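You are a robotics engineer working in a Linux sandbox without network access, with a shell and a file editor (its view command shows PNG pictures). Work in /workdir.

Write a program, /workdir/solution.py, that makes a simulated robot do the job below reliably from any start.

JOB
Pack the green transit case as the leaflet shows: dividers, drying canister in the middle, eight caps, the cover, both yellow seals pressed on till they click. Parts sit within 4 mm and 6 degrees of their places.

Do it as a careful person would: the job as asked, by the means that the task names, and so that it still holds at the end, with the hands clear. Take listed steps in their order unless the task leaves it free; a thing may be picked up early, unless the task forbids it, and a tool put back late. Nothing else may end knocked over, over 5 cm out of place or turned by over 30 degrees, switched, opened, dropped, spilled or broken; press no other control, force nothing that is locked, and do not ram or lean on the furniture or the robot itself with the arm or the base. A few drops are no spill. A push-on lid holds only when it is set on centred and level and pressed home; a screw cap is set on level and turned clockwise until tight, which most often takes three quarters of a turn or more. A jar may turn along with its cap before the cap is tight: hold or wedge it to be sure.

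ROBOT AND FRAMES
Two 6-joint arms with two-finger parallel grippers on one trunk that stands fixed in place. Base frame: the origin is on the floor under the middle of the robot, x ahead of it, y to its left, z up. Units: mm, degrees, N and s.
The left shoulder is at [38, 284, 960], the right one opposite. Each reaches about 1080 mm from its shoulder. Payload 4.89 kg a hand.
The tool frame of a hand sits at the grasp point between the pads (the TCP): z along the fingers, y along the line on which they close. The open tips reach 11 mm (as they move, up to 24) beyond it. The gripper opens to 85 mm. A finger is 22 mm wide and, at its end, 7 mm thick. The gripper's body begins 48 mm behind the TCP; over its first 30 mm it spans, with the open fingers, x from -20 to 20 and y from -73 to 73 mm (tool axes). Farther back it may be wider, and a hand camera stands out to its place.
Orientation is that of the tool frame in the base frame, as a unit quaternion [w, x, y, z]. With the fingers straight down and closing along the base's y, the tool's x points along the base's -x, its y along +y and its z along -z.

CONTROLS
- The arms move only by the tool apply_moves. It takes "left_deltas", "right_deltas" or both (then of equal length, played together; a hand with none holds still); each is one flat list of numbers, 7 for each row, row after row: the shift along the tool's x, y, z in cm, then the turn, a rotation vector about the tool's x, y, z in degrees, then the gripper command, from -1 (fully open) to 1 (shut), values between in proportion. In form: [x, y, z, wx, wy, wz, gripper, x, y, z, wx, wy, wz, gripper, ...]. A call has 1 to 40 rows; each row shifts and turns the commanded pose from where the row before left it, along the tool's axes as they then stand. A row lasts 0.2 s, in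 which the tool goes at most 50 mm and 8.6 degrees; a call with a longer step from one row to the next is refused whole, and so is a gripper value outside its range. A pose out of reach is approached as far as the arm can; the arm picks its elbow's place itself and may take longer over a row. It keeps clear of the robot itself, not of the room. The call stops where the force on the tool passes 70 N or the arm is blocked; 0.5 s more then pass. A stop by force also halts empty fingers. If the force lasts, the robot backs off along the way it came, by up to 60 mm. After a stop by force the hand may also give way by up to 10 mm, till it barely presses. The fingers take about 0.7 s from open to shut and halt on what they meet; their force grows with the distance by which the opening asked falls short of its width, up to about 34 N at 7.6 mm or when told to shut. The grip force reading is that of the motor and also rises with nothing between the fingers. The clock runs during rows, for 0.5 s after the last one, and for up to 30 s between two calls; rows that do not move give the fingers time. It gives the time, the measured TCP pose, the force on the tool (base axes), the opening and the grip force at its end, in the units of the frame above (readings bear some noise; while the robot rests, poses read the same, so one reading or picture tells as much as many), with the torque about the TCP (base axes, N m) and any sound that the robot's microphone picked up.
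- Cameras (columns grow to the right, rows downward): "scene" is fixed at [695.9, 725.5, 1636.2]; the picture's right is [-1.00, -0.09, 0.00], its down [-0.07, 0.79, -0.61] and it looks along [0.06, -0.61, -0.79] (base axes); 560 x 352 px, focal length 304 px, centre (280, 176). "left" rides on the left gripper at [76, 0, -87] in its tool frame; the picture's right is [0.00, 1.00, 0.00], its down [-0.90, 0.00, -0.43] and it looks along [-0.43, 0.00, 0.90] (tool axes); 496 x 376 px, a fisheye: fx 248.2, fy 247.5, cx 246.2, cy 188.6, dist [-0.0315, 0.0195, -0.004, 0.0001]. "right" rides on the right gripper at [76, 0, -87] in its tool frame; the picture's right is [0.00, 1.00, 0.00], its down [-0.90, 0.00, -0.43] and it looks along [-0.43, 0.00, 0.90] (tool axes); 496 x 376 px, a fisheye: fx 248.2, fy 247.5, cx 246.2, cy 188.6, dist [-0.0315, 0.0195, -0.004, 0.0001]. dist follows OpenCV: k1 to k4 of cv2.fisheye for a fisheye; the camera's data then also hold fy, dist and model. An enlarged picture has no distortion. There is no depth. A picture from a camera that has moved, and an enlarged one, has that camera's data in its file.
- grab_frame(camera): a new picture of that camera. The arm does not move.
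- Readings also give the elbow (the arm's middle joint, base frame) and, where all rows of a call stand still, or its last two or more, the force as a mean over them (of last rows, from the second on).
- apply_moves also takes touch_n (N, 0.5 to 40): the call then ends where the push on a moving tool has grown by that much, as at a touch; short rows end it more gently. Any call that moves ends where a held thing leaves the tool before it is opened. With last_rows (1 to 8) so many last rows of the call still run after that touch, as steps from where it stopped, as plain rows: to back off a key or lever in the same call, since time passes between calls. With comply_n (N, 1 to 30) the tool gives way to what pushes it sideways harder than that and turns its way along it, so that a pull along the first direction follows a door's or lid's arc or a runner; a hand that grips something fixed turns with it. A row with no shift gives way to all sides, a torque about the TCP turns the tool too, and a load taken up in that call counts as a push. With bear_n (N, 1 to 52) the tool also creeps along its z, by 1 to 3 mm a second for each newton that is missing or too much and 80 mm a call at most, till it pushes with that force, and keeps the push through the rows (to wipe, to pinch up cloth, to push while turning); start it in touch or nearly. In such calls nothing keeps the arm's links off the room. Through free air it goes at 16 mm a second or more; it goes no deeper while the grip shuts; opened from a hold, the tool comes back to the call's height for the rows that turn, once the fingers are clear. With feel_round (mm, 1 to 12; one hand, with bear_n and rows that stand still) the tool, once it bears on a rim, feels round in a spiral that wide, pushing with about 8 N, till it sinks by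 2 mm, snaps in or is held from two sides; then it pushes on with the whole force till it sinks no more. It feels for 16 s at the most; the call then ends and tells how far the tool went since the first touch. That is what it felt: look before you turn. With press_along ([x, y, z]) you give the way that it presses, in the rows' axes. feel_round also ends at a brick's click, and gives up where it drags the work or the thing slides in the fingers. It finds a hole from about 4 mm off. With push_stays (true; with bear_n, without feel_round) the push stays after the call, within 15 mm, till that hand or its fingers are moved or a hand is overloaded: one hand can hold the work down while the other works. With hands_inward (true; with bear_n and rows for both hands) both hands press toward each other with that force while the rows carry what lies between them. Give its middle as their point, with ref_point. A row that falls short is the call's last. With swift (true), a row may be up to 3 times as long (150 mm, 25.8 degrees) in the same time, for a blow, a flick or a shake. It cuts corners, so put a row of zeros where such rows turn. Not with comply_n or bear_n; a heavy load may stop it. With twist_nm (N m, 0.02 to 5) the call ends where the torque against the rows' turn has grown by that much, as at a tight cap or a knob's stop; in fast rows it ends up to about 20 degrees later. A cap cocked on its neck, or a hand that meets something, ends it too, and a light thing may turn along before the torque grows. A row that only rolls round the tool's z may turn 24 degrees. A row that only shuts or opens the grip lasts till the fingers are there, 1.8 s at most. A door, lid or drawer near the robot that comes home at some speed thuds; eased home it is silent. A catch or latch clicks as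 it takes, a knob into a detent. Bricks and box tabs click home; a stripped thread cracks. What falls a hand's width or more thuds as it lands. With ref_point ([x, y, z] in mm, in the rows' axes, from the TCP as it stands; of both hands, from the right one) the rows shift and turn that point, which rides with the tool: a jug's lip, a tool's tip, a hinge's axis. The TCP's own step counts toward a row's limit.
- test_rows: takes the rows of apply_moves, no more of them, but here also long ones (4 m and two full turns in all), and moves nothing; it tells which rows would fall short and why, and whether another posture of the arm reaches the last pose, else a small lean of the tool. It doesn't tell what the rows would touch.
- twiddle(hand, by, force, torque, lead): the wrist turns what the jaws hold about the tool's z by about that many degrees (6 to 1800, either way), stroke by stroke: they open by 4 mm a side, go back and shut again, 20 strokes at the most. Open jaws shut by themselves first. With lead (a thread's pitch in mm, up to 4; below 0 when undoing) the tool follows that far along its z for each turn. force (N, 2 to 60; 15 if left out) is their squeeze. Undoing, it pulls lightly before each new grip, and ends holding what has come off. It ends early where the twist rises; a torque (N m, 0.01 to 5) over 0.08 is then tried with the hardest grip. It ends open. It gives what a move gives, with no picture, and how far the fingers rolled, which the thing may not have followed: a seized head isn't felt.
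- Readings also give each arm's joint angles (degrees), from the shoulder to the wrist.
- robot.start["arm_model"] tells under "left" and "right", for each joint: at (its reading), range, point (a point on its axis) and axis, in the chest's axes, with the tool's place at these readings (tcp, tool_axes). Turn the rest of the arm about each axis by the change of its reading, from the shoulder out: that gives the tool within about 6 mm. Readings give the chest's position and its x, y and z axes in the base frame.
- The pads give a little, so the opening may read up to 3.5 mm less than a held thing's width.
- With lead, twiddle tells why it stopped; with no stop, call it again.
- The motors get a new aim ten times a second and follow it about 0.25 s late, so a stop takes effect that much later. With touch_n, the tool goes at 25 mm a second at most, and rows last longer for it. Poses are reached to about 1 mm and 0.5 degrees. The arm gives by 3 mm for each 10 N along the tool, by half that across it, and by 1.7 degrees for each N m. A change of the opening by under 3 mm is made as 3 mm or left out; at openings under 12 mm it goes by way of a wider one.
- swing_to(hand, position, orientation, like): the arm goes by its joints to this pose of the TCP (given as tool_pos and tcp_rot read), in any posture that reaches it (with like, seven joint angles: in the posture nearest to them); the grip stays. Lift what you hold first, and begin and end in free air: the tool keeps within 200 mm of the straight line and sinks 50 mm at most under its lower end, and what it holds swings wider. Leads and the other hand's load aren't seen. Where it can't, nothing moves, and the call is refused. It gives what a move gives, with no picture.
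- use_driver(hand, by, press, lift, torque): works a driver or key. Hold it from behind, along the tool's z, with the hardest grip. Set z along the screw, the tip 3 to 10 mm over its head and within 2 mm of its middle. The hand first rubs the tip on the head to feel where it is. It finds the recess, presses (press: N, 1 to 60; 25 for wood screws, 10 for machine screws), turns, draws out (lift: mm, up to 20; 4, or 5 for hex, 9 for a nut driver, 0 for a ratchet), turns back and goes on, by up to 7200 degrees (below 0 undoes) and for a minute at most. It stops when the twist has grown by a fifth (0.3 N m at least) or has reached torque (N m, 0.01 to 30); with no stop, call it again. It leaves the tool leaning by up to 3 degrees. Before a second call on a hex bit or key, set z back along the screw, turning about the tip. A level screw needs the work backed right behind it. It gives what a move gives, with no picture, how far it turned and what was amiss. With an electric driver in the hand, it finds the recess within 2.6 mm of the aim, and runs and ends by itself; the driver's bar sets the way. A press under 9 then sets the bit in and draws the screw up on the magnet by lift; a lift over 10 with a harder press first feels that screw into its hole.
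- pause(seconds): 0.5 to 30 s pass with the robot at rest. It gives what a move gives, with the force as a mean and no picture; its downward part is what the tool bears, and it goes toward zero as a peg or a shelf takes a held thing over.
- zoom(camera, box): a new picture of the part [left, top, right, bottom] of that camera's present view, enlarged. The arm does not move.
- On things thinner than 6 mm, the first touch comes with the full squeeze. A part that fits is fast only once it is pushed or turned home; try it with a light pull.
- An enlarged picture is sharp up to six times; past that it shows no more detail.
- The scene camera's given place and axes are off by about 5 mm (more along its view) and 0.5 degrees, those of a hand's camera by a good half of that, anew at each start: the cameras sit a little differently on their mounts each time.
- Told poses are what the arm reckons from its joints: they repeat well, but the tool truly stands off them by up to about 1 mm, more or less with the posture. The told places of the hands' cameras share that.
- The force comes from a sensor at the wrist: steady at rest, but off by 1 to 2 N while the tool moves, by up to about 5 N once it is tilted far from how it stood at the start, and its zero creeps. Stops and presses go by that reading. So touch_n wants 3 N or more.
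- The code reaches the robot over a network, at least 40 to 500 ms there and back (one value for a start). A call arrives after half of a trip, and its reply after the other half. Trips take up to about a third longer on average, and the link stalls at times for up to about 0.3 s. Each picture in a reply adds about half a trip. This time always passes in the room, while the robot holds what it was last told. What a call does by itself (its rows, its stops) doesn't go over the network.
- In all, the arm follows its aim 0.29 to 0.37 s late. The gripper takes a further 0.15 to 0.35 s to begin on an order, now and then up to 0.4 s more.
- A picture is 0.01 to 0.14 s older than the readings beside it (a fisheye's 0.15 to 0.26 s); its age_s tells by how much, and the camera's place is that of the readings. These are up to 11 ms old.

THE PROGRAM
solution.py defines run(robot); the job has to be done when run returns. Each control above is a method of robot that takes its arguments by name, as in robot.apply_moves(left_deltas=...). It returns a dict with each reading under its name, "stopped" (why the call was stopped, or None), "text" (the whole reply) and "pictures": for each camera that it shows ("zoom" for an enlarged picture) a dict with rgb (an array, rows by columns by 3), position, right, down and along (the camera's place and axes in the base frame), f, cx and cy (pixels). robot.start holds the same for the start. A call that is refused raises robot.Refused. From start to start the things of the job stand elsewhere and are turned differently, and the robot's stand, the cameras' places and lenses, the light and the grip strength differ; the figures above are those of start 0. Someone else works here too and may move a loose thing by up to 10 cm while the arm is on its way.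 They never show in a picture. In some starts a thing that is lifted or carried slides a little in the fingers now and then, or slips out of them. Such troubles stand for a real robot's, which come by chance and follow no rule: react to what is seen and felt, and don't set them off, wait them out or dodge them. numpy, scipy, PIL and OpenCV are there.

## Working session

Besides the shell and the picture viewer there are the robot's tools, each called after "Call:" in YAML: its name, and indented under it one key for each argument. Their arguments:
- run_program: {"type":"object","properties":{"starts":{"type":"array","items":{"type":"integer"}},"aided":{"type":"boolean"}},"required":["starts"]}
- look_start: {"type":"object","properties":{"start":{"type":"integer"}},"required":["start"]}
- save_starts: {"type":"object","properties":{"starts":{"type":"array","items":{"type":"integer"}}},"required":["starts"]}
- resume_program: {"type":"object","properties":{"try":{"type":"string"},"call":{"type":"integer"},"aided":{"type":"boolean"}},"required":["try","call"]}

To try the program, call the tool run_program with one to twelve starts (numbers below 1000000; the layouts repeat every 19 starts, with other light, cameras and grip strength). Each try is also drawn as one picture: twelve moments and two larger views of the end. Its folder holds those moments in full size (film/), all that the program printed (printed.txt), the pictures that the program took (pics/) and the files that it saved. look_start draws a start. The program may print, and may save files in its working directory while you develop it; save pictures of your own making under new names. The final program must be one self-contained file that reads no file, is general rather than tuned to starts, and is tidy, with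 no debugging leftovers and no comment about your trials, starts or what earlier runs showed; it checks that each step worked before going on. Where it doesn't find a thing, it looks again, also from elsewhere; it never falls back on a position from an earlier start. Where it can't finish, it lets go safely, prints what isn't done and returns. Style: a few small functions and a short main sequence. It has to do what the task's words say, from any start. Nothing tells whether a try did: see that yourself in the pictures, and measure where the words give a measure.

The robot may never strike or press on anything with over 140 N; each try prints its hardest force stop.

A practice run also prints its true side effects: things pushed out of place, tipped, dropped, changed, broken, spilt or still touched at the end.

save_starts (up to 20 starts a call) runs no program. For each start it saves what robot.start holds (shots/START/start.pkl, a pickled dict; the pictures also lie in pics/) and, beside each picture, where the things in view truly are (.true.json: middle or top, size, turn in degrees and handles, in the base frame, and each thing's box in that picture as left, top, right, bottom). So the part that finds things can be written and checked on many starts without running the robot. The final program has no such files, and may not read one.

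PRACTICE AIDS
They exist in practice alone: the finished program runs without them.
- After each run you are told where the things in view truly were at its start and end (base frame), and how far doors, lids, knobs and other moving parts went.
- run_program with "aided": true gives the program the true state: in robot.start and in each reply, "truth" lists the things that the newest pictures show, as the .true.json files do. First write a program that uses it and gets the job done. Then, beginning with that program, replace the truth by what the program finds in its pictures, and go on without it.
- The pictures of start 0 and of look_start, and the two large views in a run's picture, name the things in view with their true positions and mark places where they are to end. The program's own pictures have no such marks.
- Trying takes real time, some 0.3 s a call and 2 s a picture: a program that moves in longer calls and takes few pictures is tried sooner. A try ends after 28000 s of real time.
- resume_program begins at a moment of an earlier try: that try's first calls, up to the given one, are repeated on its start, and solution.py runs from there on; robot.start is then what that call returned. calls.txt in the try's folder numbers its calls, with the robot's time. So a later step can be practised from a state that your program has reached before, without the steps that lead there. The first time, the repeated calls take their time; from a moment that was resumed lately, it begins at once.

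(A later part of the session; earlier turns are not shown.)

```bash
cd /workdir; cat solution.py | sed -n 1,420p
```

```text
"""Pack the transit case: dividers, drying canister, eight caps, cover and two seals."""
from collections import namedtuple
from contextlib import suppress
from copy import copy
from functools import lru_cache
from itertools import permutations, product

import cv2
import numpy as np
from scipy.spatial import ConvexHull, KDTree
from scipy.spatial.transform import Rotation

BENCH = 740.0                               # height of the bench top
RACK_TOP = BENCH + 15.5                     # and of the rack in which the dividers stand
CARRY = BENCH + 125                         # hand and load stay above this on their way
AREA = (560, 1100, -640, 540)               # part of the bench that is searched: x from, to, y from, to
UP = np.array([0.0, 0.0, 1.0])
EYE = np.array([76.0, 0.0, -87.0])          # the hand camera in the tool frame
SIGHT = np.array([-0.2, 0.0, 0.98])         # the middle of what it sees past the fingers
GAP = 13.0                                  # how much wider than a part the fingers open
TIP = 24.0                                  # how far the nearly shut fingers reach beyond the tool frame


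class Trouble(Exception):
    """A step did not work out as planned."""


# ---------------------------------------------------------------- geometry

def unit(v):
    return v / np.linalg.norm(v, axis=-1, keepdims=True)


def pose(position=(0, 0, 0), turn=(0, 0, 0)):
    """A 4 x 4 pose (or a list of them) from a position and a rotation vector in degrees."""
    matrix = np.zeros((*np.broadcast(position, turn).shape[:-1], 4, 4)) + np.eye(4)
    matrix[..., :3, :3] = Rotation.from_rotvec(turn, degrees=True).as_matrix()
    matrix[..., :3, 3] = position
    return matrix


def raised(place, height):
    return pose(height * UP) @ place


def moved(place, points):
    return points @ place[:3, :3].T + place[:3, 3]


def apart(a, b):
    return np.linalg.norm(a[:3, 3] - b[:3, 3])


def box(x, y, z):
    return np.array(list(product(x, y, z)), float)


def bench_grid(step, heights=(0,)):
    return box(range(*AREA[:2], step), range(*AREA[2:], step), np.add(BENCH, heights))


def lathe(*profile):
    """Corners of a round body from (radius, height) pairs."""
    a = np.radians(np.arange(0, 360, 10))
    return np.vstack([np.column_stack([r * np.cos(a), r * np.sin(a), np.full(a.size, z)]) for r, z in profile])


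class Solid:
    """A convex piece of one colour."""

    def __init__(self, colour, *corners):
        self.colour, self.corners = colour, np.vstack(corners)
        self.hull = ConvexHull(self.corners)
        self.faces = np.unique(self.hull.equations.round(4), axis=0)

    def distance(self, points):
        return (points @ self.faces[:, :3].T + self.faces[:, 3]).max(-1)

    def entry(self, eye, points):
        """Where the rays from the eye enter the solid: 1 is at the point, inf is a miss."""
        slope = (points - eye) @ self.faces[:, :3].T
        t = -(self.faces[:, :3] @ eye + self.faces[:, 3] + 0.15) / np.where(slope == 0, 1e-9, slope)
        first, last = np.where(slope < 0, t, 0).max(1), np.where(slope >= 0, t, np.inf).min(1)
        return np.where(first < last, first, np.inf)

    def surface(self, count):
        """Points spread over the surface, with their normals."""
        random = np.random.default_rng(0)
        a, b, c = self.corners[self.hull.simplices].transpose(1, 0, 2)
        area = np.linalg.norm(np.cross(b - a, c - a), axis=1)
        i = np.searchsorted(np.cumsum(area) / area.sum(), (np.arange(count) + 0.5) / count)
        w = random.dirichlet([1, 1, 1], count)
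        return w[:, :1] * a[i] + w[:, 1:2] * b[i] + w[:, 2:] * c[i], self.hull.equations[i, :3]

    def edges(self, count):
        """Points spread along the edges, each with a normal between those of the two faces."""
        random = np.random.default_rng(0)
        face, side = np.indices(self.hull.neighbors.shape).reshape(2, -1)
        n, m = self.hull.equations[face, :3], self.hull.equations[self.hull.neighbors[face, side], :3]
        a, b = (self.corners[self.hull.simplices[face, (side + k) % 3]] for k in (1, 2))
        weight = np.linalg.norm(b - a, axis=1) * np.linalg.norm(n - m, axis=1)
        i = np.searchsorted(np.cumsum(weight) / weight.sum(), (np.arange(count) + 0.5) / count)
        s, t = random.random((2, count, 1))
        return a[i] * s + b[i] * (1 - s), unit(n[i] * t + m[i] * (1 - t))


def fingers(width):
    """Pads, links and palm of the gripper in the tool frame."""
    y, z = width / 2, np.interp(width, [20, 42, 65, 85], [TIP, 22.1, 18, 11])
    pad = [box((-11, 11), (y, y + 7), (z,)), box((-11, 11), (y, y + 13), (z - 38,))]
    link = [box((-14, 14), (y, y + 27), (z - 36,)), box((-20, 20), (min(y, 12), min(y + 52, 73)), (-52, -78))]
    both = [Solid("black", *(c * [1, side, 1] for c in piece)) for piece in (pad, link) for side in (1, -1)]
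    return both + [Solid("black", box((-20, 20), (-40, 40), (-48, -78)))]


@lru_cache
def hand_points(width):
    """Points all over the hand, its camera and the wrist, in the tool frame."""
    camera = Solid("black", moved(pose(EYE, (0, -25, 0)), box((-24, 24), (-24, 24), (-30, 3))))
    wrist = Solid("black", lathe((40, -72), (66, -105), (66, -290)))
    return np.vstack([p for s in [*fingers(width), camera, wrist] for p in (s.edges(70)[0], s.surface(40)[0])])


# ---------------------------------------------------------------- the parts

# A way to grip a part: the tool's pose in its frame, its width there and the opening to ask for.
Hold = namedtuple("Hold", "tool width cost shut", defaults=[0])


class Kind:
    """Shape of a part, standing on its origin, and how it is gripped.

    turns: the turns about its upright axis that leave it the same.
    mouth: how far above its seat the part first meets the case.
    holes: points on it, with their normals, that tell its top from its bottom.
    """

    def __init__(self, name, solids, turns, holds=(), mouth=None, bulk=None, holes=()):
        self.name, self.solids, self.turns, self.holds, self.mouth = name, solids, turns, holds, mouth
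        self.bulk, self.holes = bulk or solids, holes
        self.round = len(turns) > 2
        self.corners = np.vstack([s.corners for s in solids])
        self.middle = (self.corners.min(0) + self.corners.max(0)) / 2
        self.colour = max(solids, key=lambda s: s.hull.volume).colour
        self.skin = {colour: self.spread([s for s in solids if s.colour == colour], Solid.surface, 90, 1)
                     for colour in dict.fromkeys(s.colour for s in solids)}
        self.halo = self.spread(solids, Solid.edges, 400, 6)

    def spread(self, solids, sampler, count, gap):
        """Points with normals on those solids that lie clear of the rest of the part."""
        total = sum(s.hull.area for s in solids)
        points, normals = map(np.vstack, zip(*(sampler(s, int(count * s.hull.area / total) + 8) for s in solids)))
        keep = np.min([s.distance(points + gap * normals) for s in self.solids], axis=0) > 0.6 * gap
        order = np.random.default_rng(0).permutation(np.flatnonzero(keep))
        return (points + (gap - 1) * normals)[order], normals[order]


def pinch(width, point, tilt, cost, beyond=0):
    """A hold with the fingertips at (or beyond) the point, the hand tilted about the line on which it closes."""
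    return Hold(pose(point, (0, 180 - tilt, 0)) @ pose((beyond - TIP) * UP), width, cost)


def from_above(width, depth):
    """Holds in which the fingertips reach down to that height."""
    tilts = np.array([0, 8, -8, 15, -15, 22, -22, 29, -29, 35, -35, 42, -42, -50, -58])
    return [pinch(width, (11 * np.cos(a) * t / 60, 0, depth + 11 * abs(np.sin(a))), t, abs(t) / 8)
            for t, a in zip(tilts, np.radians(tilts))]


def from_the_side(width, heights, tilts=(90, 68)):
    """Holds for a round part that lies on its side."""
    return [pinch(width, z * UP, side * tilt, 8 + abs(tilt - 90) / 25, min(width / 4, 7))
            for z in heights for tilt in tilts for side in (1, -1)]


def by_the_edges():
    """Light holds on both long edges of a divider that lies flat, at one of its ends."""
    return [Hold(pose((x, 0, 23), (-90, 0, 0)) @ pose(turn=a * UP) @ pinch(46, (0, 0, 0), 0, 0, 2).tool, 46, cost, 42)
            for x, cost in ((-57, 0), (57, 0), (-65, 4), (65, 4)) for a in (0, 180)]


def divider(name, colour, slotted, plain):
    """A divider whose slotted and plain edges are at these heights."""
    inward = np.sign(plain - slotted)
    plate = Solid(colour, box((-65.5, 65.5), (-1.5, 1.5), (plain, slotted + 2.5 * inward)),
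                  box((-63.5, 63.5), (-1.5, 1.5), (slotted,)))
    holes = [(p, p * [0, 1, 0]) for p in box((-22.5, 22.5), (-0.1, 0.1), slotted + inward * np.array([6, 11, 16]))]
    return Kind(name, [plate], HALF_TURNS, from_above(3, 24), 48, holes=holes)


def knobbed(name, solids, knob, neck, tip, waist):
    """A round part, gripped by its knob or, when it lies on its side, by its body as well."""
    holds = from_above(knob, neck) + from_the_side(36, (waist, 12, 2 * waist - 14), (90, 68, 112, 135))
    return Kind(name, solids, ANY_TURN, holds + from_the_side(knob, (tip,)), 48)


HALF_TURNS, ANY_TURN = (0, 180), range(0, 360, 15)
LUGS = [Solid("green", box((69 * s, 104.5 * s), (-13.9, 13.9), (49.9, 53.8))) for s in (1, -1)]
WALLS = [Solid("green", moved(pose(turn=a * UP), box((66.5, 70.5), (-70.5, 70.5), (0, 54)))) for a in (0, 90, 180, 270)]
FLOOR = Solid("green", box((-70, 70), (-70, 70), (0, 5)))
PINS = [Solid("white", lathe((3, 52), (3, 71)) + [93 * s, 0, 0]) for s in (1, -1)]
CASE = Kind("case", [Solid("green", box((-69.9, 69.9), (-69.9, 69.9), (1.5, 53.8))), *LUGS], HALF_TURNS,
            bulk=[FLOOR, *WALLS, *LUGS, *PINS])
COVER = Kind("cover", [Solid("green", box((-70.1, 70.1), (-70.1, 70.1), (0, 36.1))),
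                       Solid("black", box((-34.6, 34.6), (-7.8, 7.8), (36.1, 58.8))),
                       *(Solid("green", box((69 * s, 104.7 * s), (-14.1, 14.1), (0, 2.6))) for s in (1, -1))],
             HALF_TURNS, from_above(16, 40), 17)
CLOSED = Kind("closed case", [Solid("green", box((-70, 70), (-70, 70), (1.5, 90.1))),
                              Solid("black", box((-34.6, 34.6), (-7.8, 7.8), (90.1, 112.8))),
                              *(Solid("green", box((69 * s, 104.6 * s), (-14, 14), (49.9, 56.6))) for s in (1, -1))],
              HALF_TURNS)
BROWN, WHITE = divider("brown divider", "orange", 46, 0), divider("white divider", "white", 0, 46)
CANISTER = knobbed("canister", [Solid("white", lathe((18, 0), (18, 15))),
                                Solid("orange", lathe((18, 15), (18, 37))),
                                Solid("white", lathe((18, 37), (18, 52))),
                                Solid("orange", lathe((18, 52), (18, 57.5))),
                                Solid("orange", lathe((8.6, 57.5), (8.6, 74), (7.6, 75.5)))],
                   knob=17.5, neck=60, tip=73, waist=30)
CAP = knobbed("cap", [Solid("green", lathe((17.3, 0), (18, 0.7), (18, 35))),
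                      Solid("white", lathe((18.3, 35), (18.3, 42.5))),
                      Solid("green", lathe((18, 42.5), (18, 48), (17.1, 53.5), (13.9, 59), (10, 61.8))),
                      Solid("white", lathe((7.1, 61.8), (7.1, 76.5), (6.2, 77.5)))],
              knob=14.5, neck=63.5, tip=74, waist=28)
SEAL = Kind("seal", [Solid("yellow", lathe((8.2, 0), (8.2, 16), (6.3, 18)))], ANY_TURN,
            from_above(16.5, 4) + [pinch(16.5, 9 * UP, tilt, 8, -1) for tilt in (45, -45, 135, -135)]
            + from_the_side(16.5, (9,)), 13, holes=[(0 * UP, -UP)])
SLOTS = [(kind, pose((0, y, 4))) for kind, y in ((BROWN, -67.5), (BROWN, -22.5), (WHITE, 22.5), (WHITE, 67.5))]
RACK = Kind("rack", [Solid("white", box((-56, 56), (-80, 80), (0, 36)))], HALF_TURNS,
            bulk=[Solid("white", box((-50, 50), (-84.5, 84.5), (0, RACK_TOP - BENCH)))])
FULL_RACK = Kind("rack", RACK.bulk + [Solid(kind.colour, moved(slot, kind.corners)) for kind, slot in SLOTS], (0,))

# The leaflet's steps: which part goes where, in the frame of the case (x runs along its lugs).
LEAFLET = ([(BROWN, pose((0, y, 6))) for y in (22.5, -22.5)]
           + [(WHITE, pose((x, 0, 6), 90 * UP)) for x in (22.5, -22.5)]
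           + [(CANISTER, pose((0, 0, 6)))]
           + [(CAP, pose((x, y, 6))) for x, y in product((45, 0, -45), repeat=2) if x or y]
           + [(COVER, pose((0, 0, 54)))]
           + [(SEAL, pose((x, 0, 58))) for x in (93, -93)])


class Thing:
    def __init__(self, kind, place):
        self.kind, self.place = kind, place

    def distance(self, points, filled=False):
        local = moved(np.linalg.inv(self.place), points)
        return np.min([s.distance(local) for s in (self.kind.solids if filled else self.kind.bulk)], axis=0)

    def middle(self):
        return moved(self.place, self.kind.middle)

    def corners(self):
        return moved(self.place, self.kind.corners)

    def levelled(self, slope=1):
        """A fallen divider laid level, as low as its lowest corner; it keeps a lengthwise slope above that one."""
        along = unit(self.place[:3, 0] * [1, 1, abs(self.place[2, 0]) > slope])
        across, place = unit(np.cross(along, self.place[2, 1] * UP)), pose(self.middle())
        place[:3, :3] = np.column_stack([along, np.cross(across, along), across])
        place = place @ pose(-self.kind.middle)
        return Thing(self.kind, raised(place, self.corners()[:, 2].min() - moved(place, self.kind.corners)[:, 2].min()))


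# ---------------------------------------------------------------- seeing

# Shades of each colour against that of the bench: log(red / green), log(blue / green), brightness.
PALETTE = {"bench": [(0, 0, 1.0), (0, 0, 0.55)],
           "green": [(0.1, -0.42, 0.7), (0.08, -0.55, 0.33), (0.07, -0.3, 0.3), (0.12, -0.35, 0.52),
                     (0.02, -0.2, 0.24)],
           "white": [(0.19, -0.18, 1.35), (0.19, -0.18, 0.8)],
           "black": [(0.18, -0.13, 0.33), (0.18, -0.13, 0.15)],
           "orange": [(0.62, -0.72, 1.1), (0.8, -0.75, 0.55), (0.95, -0.9, 0.3), (0.45, -0.5, 1.0), (0.48, -0.55, 0.5)],
           "yellow": [(0.35, -1.05, 1.4), (0.35, -1.3, 0.9), (0.33, -1.25, 0.45), (0.3, -0.8, 0.6)]}


def colour_maps(rgb):
    """For each colour of the palette, how likely each pixel is to have it."""
    red, green, blue = np.log(rgb).transpose(2, 0, 1)
    cost = np.array([np.min([((red - green - r) / 0.06) ** 2 + ((blue - green - b) / 0.08) ** 2
                             + ((green - np.log(g)) / 0.25) ** 2 for r, b, g in shades], axis=0)
                     for shades in PALETTE.values()], np.float32)
    chance = np.exp(-0.5 * (cost - cost.min(0)))
    return dict(zip(PALETTE, chance / chance.sum(0)))


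def sample(image, pixels):
    flat = pixels.reshape(-1, 2).astype(np.float32)
    grid = np.resize(flat, (len(flat) // 2000 + 1, 2000, 2))
    values = cv2.remap(image, grid, None, cv2.INTER_LINEAR).reshape(-1, *image.shape[2:])
    return values[:len(flat)].reshape(pixels.shape[:-1] + image.shape[2:])


class View:
    """A picture of a hand camera, with its colours sorted and the hand itself masked out."""

    def __init__(self, picture, arm):
        self.lens, self.arm = picture, arm
        axes = np.column_stack([picture[k] for k in ("right", "down", "along")])
        self.told = pose(picture["position"], Rotation.from_matrix(axes).as_rotvec(degrees=True))
        rgb = picture["rgb"].astype(np.float32) + 4
        self.clear = np.zeros(rgb.shape[:2], np.uint8)
        cv2.circle(self.clear, (int(picture["cx"]), int(picture["cy"])), 246, 1, -1)
        self.clear[:4] = self.clear[:, :4] = self.clear[:, -4:] = 0
        self.clear = self.without(fingers(arm.width), arm.tool).clear
        self.rgb = rgb / self.bench_shade(rgb)
        self.colours = colour_maps(self.rgb)

    def bench_shade(self, rgb):
        """The colour of the bench in this picture or, where little of it is seen, in the camera's last one."""
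        ground = self.pixels(bench_grid(8))
        shades = sample(rgb, ground)[sample(self.clear, ground) > 0]
        if len(shades):
            blue = np.log(shades[:, 2] / shades[:, 0])
            shade = np.median(shades[blue > np.percentile(blue, 85) - 0.12], axis=0)
            if self.arm.bench_shade is None or np.ptp(np.log(shade / self.arm.bench_shade)) < 0.05:
                self.arm.bench_shade = shade
        return self.arm.bench_shade

    def camera(self):
        return self.told @ self.arm.mount

    def pixels(self, points, camera=None):
        camera = self.camera() if camera is None else camera
        x, y, z = np.moveaxis((points - camera[:3, 3]) @ camera[:3, :3], -1, 0)
        radius = np.hypot(x, y) + 1e-9
        angle = np.arctan2(radius, z)
        scale = angle * np.polyval([*self.lens["dist"][::-1], 1], np.minimum(angle, 1.3) ** 2) / radius
        return np.stack([self.lens["f"] * scale * x + self.lens["cx"] - 0.5,
                         self.lens["fy"] * scale * y + self.lens["cy"] - 0.5], axis=-1)

    def shows(self, colour, points):
        return sample(self.clear * self.colours[colour], self.pixels(points))

    def without(self, solids, place, margin=4):
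        """The view less the pixels that these solids cover."""
        view, covered = copy(self), np.zeros_like(self.clear)
        for solid in solids:
            pixels = self.pixels(moved(place, solid.corners))
            cv2.fillConvexPoly(covered, cv2.convexHull(pixels.round().astype(np.int32)), 1)
        view.clear = self.clear * (1 - cv2.dilate(covered, np.ones((2 * margin + 1,) * 2, np.uint8)))
        return view


def share(views, colours, points):
    """In what share of the pictures each point shows one of the colours."""
    seen = sum(sample(v.clear, v.pixels(points)) for v in views)
    return sum(v.shows(c, points) for v in views for c in colours) / np.maximum(seen, 1)


def likeness(kind, places, views, care=1.0):
    """How well the part explains the pictures at each of the places (0 to 1)."""
    if len(places) > 4000:
        return np.concatenate([likeness(kind, half, views, care) for half in np.array_split(places, 2)])
    groups = [(*pair, colour, False) for colour, pair in kind.skin.items()] + [(*kind.halo, kind.colour, True)]
    turns, shifts = places[:, :3, :3].swapaxes(1, 2), places[:, None, :3, 3]
    score = np.ones(len(places))
    for points, normals, colour, outside in groups:
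        some = slice(0, int(len(points) * care) + 8)
        points, normals = points[some] @ turns + shifts, normals[some] @ turns
        hits, seen = 0, 4.0 * care
        for view in views:
            facing = (normals @ unit(view.camera()[:3, 3] - shifts[:, 0] - kind.middle @ turns)[..., None])[..., 0]
            pixels = view.pixels(points)
            weight = sample(view.clear, pixels) * (abs(facing) < 0.15 if outside else np.maximum(facing, 0))
            match = sample(view.colours[colour], pixels)
            hits, seen = hits + (weight * (1 - match if outside else match)).sum(1), seen + weight.sum(1)
        score *= hits / seen
    return score ** (1 / len(groups))


def outline(kind, place, view, reach, others):
    """Points on the part's edges that are neither hidden nor seen against their own colour: each with the
    pixel where the picture has that edge, the edge's normal there and whether it was found."""
    camera = np.linalg.inv(place) @ view.camera()
    around = [(s, np.linalg.inv(t.place) @ place) for t in others for s in t.kind.bulk]
    rows = [np.zeros((0, 8))]
    for solid in kind.solids:
        local = moved(np.linalg.inv(camera), solid.corners)
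        if local[:, 2].min() < 5:
            continue
        ring = solid.corners[ConvexHull(local[:, :2] / local[:, 2:]).vertices]
        ring = np.vstack([ring, ring[:1]])
        run = np.r_[0, np.cumsum(np.linalg.norm(np.diff(view.pixels(ring, camera), axis=0), axis=1))]
        at = np.arange(0, run[-1], 2.0)
        points = np.array([[np.interp(at + d, run, c, period=run[-1]) for c in ring.T] for d in (-1.5, 0, 1.5)])
        before, pixels, after = view.pixels(points.transpose(0, 2, 1), camera)
        points = points[1].T
        keep = (sample(view.clear, pixels) > 0) & (np.linalg.norm(before + after - 2 * pixels, axis=1) < 0.6)
        if rest := around + [(s, np.eye(4)) for s in kind.solids if s is not solid]:
            entries = np.array([s.entry(moved(frame, camera[:3, 3]), moved(frame, points)) for s, frame in rest])
            alike = np.array([s.colour == solid.colour for s, _ in rest])[entries.argmin(0)]
            keep &= entries.min(0) > np.where(alike, 1e9, 1)
        normals = unit(after - before) @ [[0, -1], [1, 0]]
        rows.append(np.column_stack([points[keep], *find_edge(view, solid.colour, pixels[keep], normals[keep], reach)]))
    return np.vstack(rows)


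def find_edge(view, colour, pixels, normals, reach):
    """Search along each normal for the step at which the colour ends."""
    s = np.arange(-reach - 2, reach + 2.1, 0.5)
    line = pixels[:, None] + s[:, None] * normals[:, None]
    rgb, own = sample(view.rgb, line), sample(view.colours[colour], line)
    step = np.linalg.norm(rgb[:, 2:] - rgb[:, :-2], axis=2)
    left, middle, right = step[:, 2:-4], step[:, 3:-3], step[:, 4:-2]
    ends = own[:, :-8] * (1 - own[:, 8:])
    score = (middle >= np.maximum(left, right)) * (ends > 0.3) * ends * np.sqrt(middle) / (1 + (s[4:-4] / reach) ** 2)
    best = np.arange(len(pixels)), score.argmax(1)
    offset = (s[4:-4] + 0.25 * (right - left) / (2 * middle - left - right + 1e-9).clip(1e-9))[best]
    return pixels + offset.clip(-reach, reach)[:, None] * normals, normals, score[best] > 0.08


def fit(kind, place, views, slack, reaches=(8, 4, 2, 2), pivot=None, others=(), calibrate=None):
    """Lay the part's edges onto those in the pictures. Gives its place and the share of edges that agree.

    slack: how far it may shift (mm) and turn (degrees) along the axes of the pivot.
    others: things that may hide it or stand behind it.
    calibrate: an arm whose camera mount is worked out along with the place.
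    """
    pivot = place if pivot is None else pivot
    slack = np.r_[slack, [3, 3, 3, 0.35, 0.35, 0.35] if calibrate else np.zeros(6)]
```

View /workdir/runs/028_start207/pics/430_right.png

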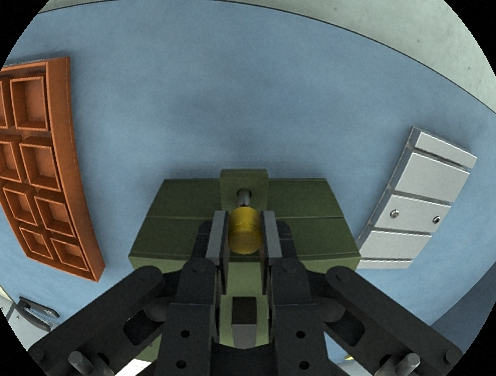

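View /workdir/runs/028_start207/pics/431_left.png

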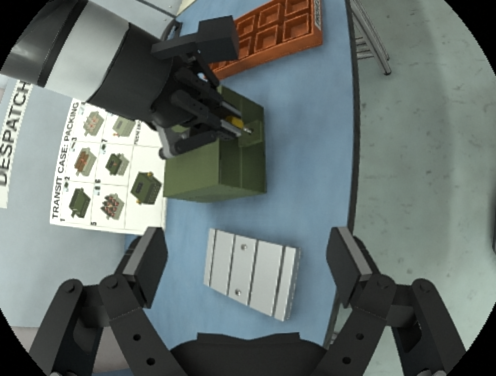

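```bash
cd /workdir; cat solution.py | sed -n 420,800p
```

```text
    slack = np.r_[slack, [3, 3, 3, 0.35, 0.35, 0.35] if calibrate else np.zeros(6)]
    scales = np.diag(slack)[slack > 0]
    others = [t for t in others if apart(t.place, place) < 200]
    zooms = [150 / np.clip(Thing(kind, place).distance(v.camera()[:3, 3]), 50, 150) for v in views]

    def solution(u):
        change = u @ scales
        return pivot @ pose(change[:3], change[3:6]) @ np.linalg.inv(pivot) @ place, pose(change[6:9], change[9:])

    def misfit(u):
        where, mount = solution(u)
        cameras = [v.told @ mount if calibrate else v.camera() for v in views]
        return np.concatenate([((v.pixels(moved(where, e[:, :3]), c) - e[:, 3:5]) * e[:, 5:7]).sum(1) / zoom
                               for v, c, e, zoom in zip(views, cameras, edges, zooms)])

    u = np.zeros(len(scales))
    for reach in reaches:
        edges = [outline(kind, solution(u)[0], v, round(reach * zoom), others) for v, zoom in zip(views, zooms)]
        total = sum(map(len, edges))
        edges = [e[e[:, 7] > 0] for e in edges]
        for _ in range(4):
            r = misfit(u)
            jacobian = np.array([(misfit(u + 1e-3 * d) - r) / 1e-3 for d in np.eye(len(u))])
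            weighted = jacobian / (1 + (4 * r / reach) ** 2)
            u = u - np.linalg.solve(weighted @ jacobian.T + np.eye(len(u)), weighted @ r + u)
        if calibrate:
            calibrate.mount = solution(u)[1]
    return solution(u)[0], (abs(misfit(u)) < 1.2).sum() / (total + 5)


def best_apart(kind, places, scores, most):
    """The best of the places, leaving out those that lie close to a better one."""
    best = []
    for place in places[np.argsort(-scores)[:(scores > 0.3).sum()]]:
        if len(best) < most and all(np.linalg.norm(moved(place - other, kind.middle)) > 20 for other in best):
            best.append(place)
    return best


def standing(kind, views, known, most):
    """The likeliest places at which the part stands on the bench or in the tray, away from the known things."""
    grid = bench_grid(4 if kind.round else 8)
    grid = grid[share(views, kind.skin if kind.round else list(PALETTE)[1:], grid + kind.middle) > 0.5]
    for thing in known:
        grid = grid[thing.distance(grid + 10 * UP, filled=True) > 4]
    rests = [pose(z * UP) for z in (0, 6)] if kind.round else [pose(turn=a * UP) for a in range(0, 180, 6)]
    places = np.vstack([pose(grid) @ rest for rest in rests[:1 if kind is SEAL else None]])
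    places = places[np.argsort(-likeness(kind, places, views, 0.15))[:1500]]
    return best_apart(kind, places, likeness(kind, places, views), most)


def best_fits(kind, places, views, count=1):
    """Fit the standing part at each of the places and keep those that agree with the pictures, the best first."""
    fits = [fit(kind, place, views, [5, 5, 0, 0, 0, 4], (8, 5, 3, 2)) for place in places]
    found = []
    for place, quality in sorted(fits, key=lambda f: -f[1]):
        if quality > 0.3 and all(apart(place, t.place) > kind.corners[:, 1].max() * 1.8 for t in found):
            found.append(Thing(kind, place))
    return found[:count]


def find(kind, views, known, count=1):
    return best_fits(kind, standing(kind, views, known, 2 * count + 2), views, count)


def climb(kind, places, views, spreads):
    """Shift and turn each place at random, by less and less, keeping what explains the pictures better."""
    random, pivot = np.random.default_rng(0), pose(kind.middle)
    for spread in spreads:
        noise = random.normal(size=(2, len(places), 30, 3)) * np.linspace(0, spread, 30)[:, None]
        shifts, turns = noise.reshape(2, -1, 3)
        trials = places[:, None] @ pivot @ pose(shifts, 2 * turns).reshape(-1, 30, 4, 4) @ np.linalg.inv(pivot)
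        trials[..., 2, 3] += np.maximum(BENCH - trials[..., 2, 3] - (trials[..., 2, :3] @ kind.corners.T).min(-1), 0)
        scores = likeness(kind, trials.reshape(-1, 4, 4), views, 0.4).reshape(len(places), -1)
        places = trials[np.arange(len(places)), scores.argmax(1)]
    return places, scores.max(1)


def fallen(kind, views, earlier, known, most):
    """The likeliest places of a part that may lie in any way, where the earlier pictures did not show its colour."""
    spots = bench_grid(6, range(3, 100, 12))
    spots = spots[share(views, [kind.colour], spots) > 0.6]
    spots = spots[share(earlier, [kind.colour], spots) < 0.4]
    for thing in known:
        spots = spots[thing.distance(spots) > 4]
    if not len(spots):
        return []
    crowd = KDTree(spots).query_ball_point(spots, 25, return_length=True)
    spots = spots[crowd > crowd.max() / 4]
    random, count = np.random.default_rng(0), 40000
    rolls = np.where(random.random(count) < 0.5, random.choice([0, 90, 180], count), random.uniform(0, 180, count))
    angles = np.column_stack([rolls, random.normal(0, 8, count), random.uniform(0, 360, count)])
    turns = Rotation.from_euler("xyz", angles, degrees=True).as_rotvec(degrees=True)
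    places = pose(random.choice(spots, count), turns) @ pose(-random.choice(kind.skin[kind.colour][0], count))
    places = places[np.argsort(-likeness(kind, places, views, 0.15))[:100]]
    places, scores = climb(kind, places, views, (12, 12, 8, 8, 5, 5, 3))
    return best_apart(kind, places, scores * (likeness(kind, places, earlier) < 0.8 * scores), most)


def resting(kind, place):
    """The part standing, and lying in every direction, with its middle where it is in that place."""
    turns = [pose(), *(pose(turn=a * UP) @ pose(turn=(0, 90, 0)) for a in range(0, 180, 30))]
    return [pose(moved(place, kind.middle)) @ turn @ pose(-kind.middle) for turn in turns]


def sightings(kind, places, views, known):
    """Fit the part, free to lie in any way, at each of the places: (place, quality), the best first."""
    fits = [fit(kind, place, views, [4, 4, 4, 6, 6, 6], (8, 5, 3, 2, 2), others=known) for place in places]
    new = [f for f in fits if all(t.distance(moved(f[0], kind.middle)) > (3 if t.kind is kind else -1) for t in known)]
    return sorted(new, key=lambda f: -f[1])


def right_way_up(kind, place, views):
    """Of the place and its upside-down twin, the one in which the part's holes stand out in the pictures."""
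    def openness(place):
        total = 0
        for (point, normal), view in product(kind.holes, views):
            pixels = view.pixels(moved(place, point + box((0, -6, 6), (0,), (0,))))
            hole, *sides = np.log(sample(view.rgb, pixels) + 0.01)
            facing = max(unit(view.camera()[:3, 3] - place[:3, 3]) @ place[:3, :3] @ unit(normal), 0)
            contrast = np.linalg.norm(hole - np.mean(sides, axis=0))
            total += facing ** 2 * sample(view.clear, pixels).min() * (contrast - 0.6)
        return total

    return max(place, place @ pose(2 * kind.middle, (180, 0, 0)), key=openness)


# ---------------------------------------------------------------- moving

class Arm:
    def __init__(self, robot, side):
        self.robot, self.side = robot, side
        self.inward = 1 if side == "right" else -1
        self.base = np.add(robot.start["chest position"], robot.start["arm_model"][side]["point"][0])
        self.mount = np.eye(4)              # where the camera truly sits, seen from its told place
        self.bench_shade = None             # the colour of the bench as that camera shows it
        self.opening = 85
        self.load = None                    # the part in the hand, placed in the tool frame
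        self.hold = self.origin = None      # how it is held and where it was taken from
        self.misses = []                    # poses at which a grasp came to nothing
        self.clicks = 0
        self.read(robot.start)

    def read(self, reply):
        w, x, y, z = reply[self.side + "_tcp_rot"]
        self.tool = pose(reply[self.side + "_tool_pos"], Rotation.from_quat([x, y, z, w]).as_rotvec(degrees=True))
        self.width, self.force = reply[self.side + "_width"], np.array(reply[self.side + "_contact_force"])
        self.reply = reply
        if self.load and (not self.grips(self.hold) or f"({self.side} hand): the held thing left" in reply["text"]):
            kind, self.load = self.load.kind, None
            raise Trouble(f"the {kind.name} has slipped out of the hand")

    def grips(self, hold):
        return self.width > (hold.width + hold.shut) / 2

    def held(self):
        return Thing(self.load.kind, self.tool @ self.load.place)

    def body(self):
        """Points on the hand and the forearm."""
        forearm = np.linspace(moved(self.tool, -242 * UP), self.reply[self.side + "_elbow"], 8)
        return np.vstack([moved(self.tool, hand_points(0)[::4]), *(forearm + c for c in box(*[(-40, 40)] * 3))])

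    def wrist(self, position, along):
        """The reach that is left at this pose, and the tool's x axis with the last joint at zero."""
        w = position - 242 * along - self.base
        pan = np.arctan2(w[1], w[0]) - self.inward * np.arcsin(134 / max(np.hypot(w[0], w[1]), 135))
        normal = np.array([-np.sin(pan), np.cos(pan), 0])
        link = unit(np.cross(along, normal))
        w = w - 100 * link
        return 817 - np.linalg.norm(w - normal * (w @ normal)), -link

    def spare(self, tool):
        return self.wrist(tool[:3, 3], tool[:3, 2])[0]

    def roll(self, tool):
        zero = self.wrist(tool[:3, 3], tool[:3, 2])[1]
        return np.degrees(np.arctan2(np.cross(zero, tool[:3, 0]) @ tool[:3, 2], zero @ tool[:3, 0]))

    def pointing(self, position, along, roll):
        x = Rotation.from_rotvec(along * roll, degrees=True).apply(self.wrist(position, along)[1])
        tool = pose(position)
        tool[:3, :3] = np.column_stack([x, np.cross(along, x), along])
        return tool

    def viewing(self, point, distance, roll=0, tilt=0, swing=0):
        """A pose from which the camera sees the point, the hand tilted away from the shoulder."""
        heading = np.degrees(np.arctan2(*(point - self.base)[1::-1])) + swing
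        along = (pose(turn=heading * UP) @ pose(turn=(0, 180 - tilt, 0)))[:3, 2]
        tool = pose(point)
        for _ in range(6):
            tool = self.pointing(point - tool[:3, :3] @ (EYE + distance * SIGHT), along, roll)
        return self.aloft(tool)

    def aloft(self, tool):
        """The pose, lifted clear of the things on the bench and drawn within reach."""
        points = np.vstack([hand_points(self.opening), *([self.load.corners()] if self.load else [])])
        tool = raised(tool, max(CARRY - moved(tool, points)[:, 2].min(), 0))
        while self.spare(tool) < 6:
            tool = pose(3 * unit((self.base - tool[:3, 3]) * [1, 1, 0])) @ tool
        return tool

    def line(self, start, goal):
        """Poses that lead to the goal in steps that fit into a row, the last joint keeping within its range."""
        ends = np.array([np.r_[t[:3, 3], t[:3, 2], self.roll(t)] for t in (start, goal)])
        for count in range(int(apart(start, goal) / 45) + 1, 200):
            way = [self.pointing(p[:3], unit(p[3:6]), p[6]) for p in np.linspace(*ends, count + 1)]
            if np.linalg.norm(steps(way)[:, 3:], axis=1).max() < 8.4:
                return way[1:]

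    def go(self, *goals, **options):
        """Move through the poses. Tells whether the arm got to the last one."""
        way = [self.tool]
        for goal in goals:
            way += self.line(way[-1], goal)
        way += way[-1:] * 2
        for first in range(0, len(way) - 1, 40):
            stretch = way[first:first + 41]
            if not self.play(steps(stretch), **options) or apart(self.tool, stretch[-1]) > 15:
                return False
        return True

    def play(self, rows, **options):
        rows = np.column_stack([rows, np.full(len(rows), 1 - self.opening / 42.5)])
        try:
            self.read(self.robot.apply_moves(**{self.side + "_deltas": rows.ravel().tolist()}, **options))
        except self.robot.Refused as refusal:
            raise Trouble(f"a move was refused: {refusal}") from refusal
        self.clicks += "snap" in self.reply["text"]
        return not self.reply["stopped"]

    def hindered(self, goal):
        """Whether the other arm is in the way of a straight move to the goal."""
        return "other arm" in self.robot.test_rows(**{self.side + "_deltas": [*steps([self.tool, goal])[0], 0]})["text"]

    def grip(self, opening):
        self.opening = opening
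        self.play(np.zeros((1, 6)))

    def travel(self, goal):
        """Go up, across and down to the goal."""
        start = self.aloft(self.tool)
        if not self.go(start, *map(self.aloft, self.line(start, goal)), goal):
            raise Trouble(f"the {self.side} arm was stopped on its way")

    def lower(self, goal, mouth=0):
        """Go down to the goal or to a touch, slowly at the mouth and at the end. Gives the height that is left."""
        heights = np.arange(mouth + 10, -2, -1.2)
        slow = (abs(heights - mouth) < 6) | (heights < 4) | (np.arange(len(heights)) % 3 == 0)
        self.go(*(raised(goal, h) for h in heights[slow]), touch_n=4)
        return self.tool[2, 3] - goal[2, 3]

    def push(self, goal, force, drag=(0, 0, 0), **options):
        """Bear straight down, easing off a sideways drag. Gives the height that is left above the goal."""
        rows = np.zeros((15, 6))
        rows[:5, :3] = np.multiply(drag, [0.005, 0.005, 0]) @ self.tool[:3, :3]
        self.play(rows, bear_n=force, press_along=(-self.tool[2, :3]).tolist(), **options)
        return self.tool[2, 3] - goal[2, 3]

    def release(self):
        self.load = None
        self.grip(self.hold.width + GAP)
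        self.travel(self.aloft(self.tool))

    def set_down(self, place):
        """Set the part in the hand down at that place on the bench."""
        goal = place @ np.linalg.inv(self.load.place)
        self.travel(self.aloft(goal))
        self.lower(raised(goal, -3), 10)
        self.release()

    def shove(self, start, end):
        """Push something along with the shut fingertips."""
        self.opening = 0
        self.travel(self.aloft(start))
        if self.go(raised(start, 30)) and self.go(start, touch_n=5):
            self.go(end, touch_n=8)
        self.travel(self.aloft(self.tool))

    def offering(self):
        """Where this hand holds out a divider, its top edge toward the other hand."""
        return pose((640, 0, 950), (-45 * self.inward, 0, 0))

    def park(self):
        rest = self.pointing(np.array([500.0, -480 * self.inward, 1050]), -UP, 0)
        if apart(rest, self.tool) > 20:
            self.travel(rest)

    def look(self, *where, **how):
        """Take a picture, from a new viewing pose if one is given."""
        if where:
            self.opening = self.hold.shut if self.load else 85
            self.travel(self.viewing(*where, **how))
        return View(self.robot.grab_frame(camera=self.side)["pictures"][self.side], self)

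    def look_round(self, point, low=False):
        """Close pictures of the point from four sides and, as far as the arm gets there, from low down."""
        views = [self.look(point, 240, roll, 22) for roll in (-100, -10, 80, 165)]
        for swing in (-60, 0, 60) if low else ():
            with suppress(Trouble):
                views.append(self.look(point, 200, 0, 42, swing))
        self.park()
        return views


def steps(way):
    """Shifts (cm) and turns (degrees) from each pose to the next, in its own frame."""
    changes = np.linalg.inv(way[:-1]) @ way[1:]
    return np.hstack([changes[:, :3, 3] / 10, Rotation.from_matrix(changes[:, :3, :3]).as_rotvec(degrees=True)])


# ---------------------------------------------------------------- choosing a grasp

def awkwardness(arm, tool, opening, things, views=()):
    """How much speaks against this pose of the hand: infinite if it is out of reach or touches something."""
    if tool[2, 2] > -0.45:
        return np.inf
    spare, roll = min(arm.spare(tool), arm.spare(raised(tool, 70))), abs(arm.roll(tool))
    if spare < 8 or roll > 168:
        return np.inf
    points, margins = moved(tool, hand_points(opening)), 3 + 0.1 * (TIP - hand_points(opening)[:, 2])
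    low = points[:, 2] < BENCH + 135
    points, margins = points[low], margins[low]
    room = np.min([(points[:, 2] - BENCH + 1.5) / margins, *(t.distance(points) / margins for t in things)], initial=2)
    if room < 0.7:
        return np.inf
    free = np.max([points[:, 0] < AREA[0] + 30, *(v.shows("bench", points) for v in views)], axis=0)
    doubt = ((1 - free) * (BENCH + 135 - points[:, 2])).sum() / 1000 if views else 0
    leaning_in = max(-arm.inward * tool[1, 2] - 0.15, 0)
    missed = sum(apart(tool, miss) < 8 and abs(tool[:3, :3].T @ miss[:3, :3]).trace() > 2.9 for miss in arm.misses)
    return max(40 - spare, 0) / 8 + roll / 150 + 5 * (2 - room) + 15 * leaning_in + doubt + 10 * missed


def easiest(arm, thing, hold, things, views=()):
    """Of the turns that leave the part the same, the one that suits the hand best: (cost, turned place)."""
    near = [t for t in things if apart(t.place, thing.place) < 260]
    places = [thing.place @ pose(turn=a * UP) for a in thing.kind.turns]
    costs = [awkwardness(arm, place @ hold.tool, hold.width + GAP, near, views) for place in places]
    return min(costs), places[np.argmin(costs)]


Plan = namedtuple("Plan", "cost arm hold source goal")


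def plan(arms, thing, target, things, views, holds=None):
    """The best way for one hand to take the part to the target; its cost is infinite if there is none."""
    best = Plan(np.inf, None, None, None, None)
    for hold, arm in product(holds or thing.kind.holds, arms):
        cost, source = easiest(arm, thing, hold, things, views) if hold.cost < best.cost else (np.inf, None)
        if cost + hold.cost < best.cost:
            more, goal = easiest(arm, target, hold, things)
            crossing = max(arm.inward * source[1, 3], 0) / 150
            twist = abs(arm.roll(source @ hold.tool) - arm.roll(goal @ hold.tool)) * hold.cost / 375
            if (total := cost + more + crossing + twist + hold.cost) < best.cost:
                best = Plan(total, arm, hold, source, goal)
    return best


# ---------------------------------------------------------------- the job

class Packer:
    def __init__(self, robot):
        self.arms = [Arm(robot, "right"), Arm(robot, "left")]
        self.case = self.rack = None
        self.loose, self.packed = [], []    # the things on the bench; the steps of the leaflet that are done
        self.views, self.first_views = [], []
        self.lost = None                    # where the part that was last reached for had been

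    def contents(self):
        """The packed parts, less those that have become one with the closed case."""
        shown = [(kind, seat) for kind, seat in self.packed if self.case.kind is CASE or kind is SEAL]
        return [Thing(kind, self.case.place @ seat) for kind, seat in shown]

    def things(self):
        return [self.case, self.rack, *self.contents(), *self.loose]

    def other(self, arm):
        return self.arms[arm is self.arms[0]]

    def holder(self):
        return next((arm for arm in self.arms if arm.load), None)
```

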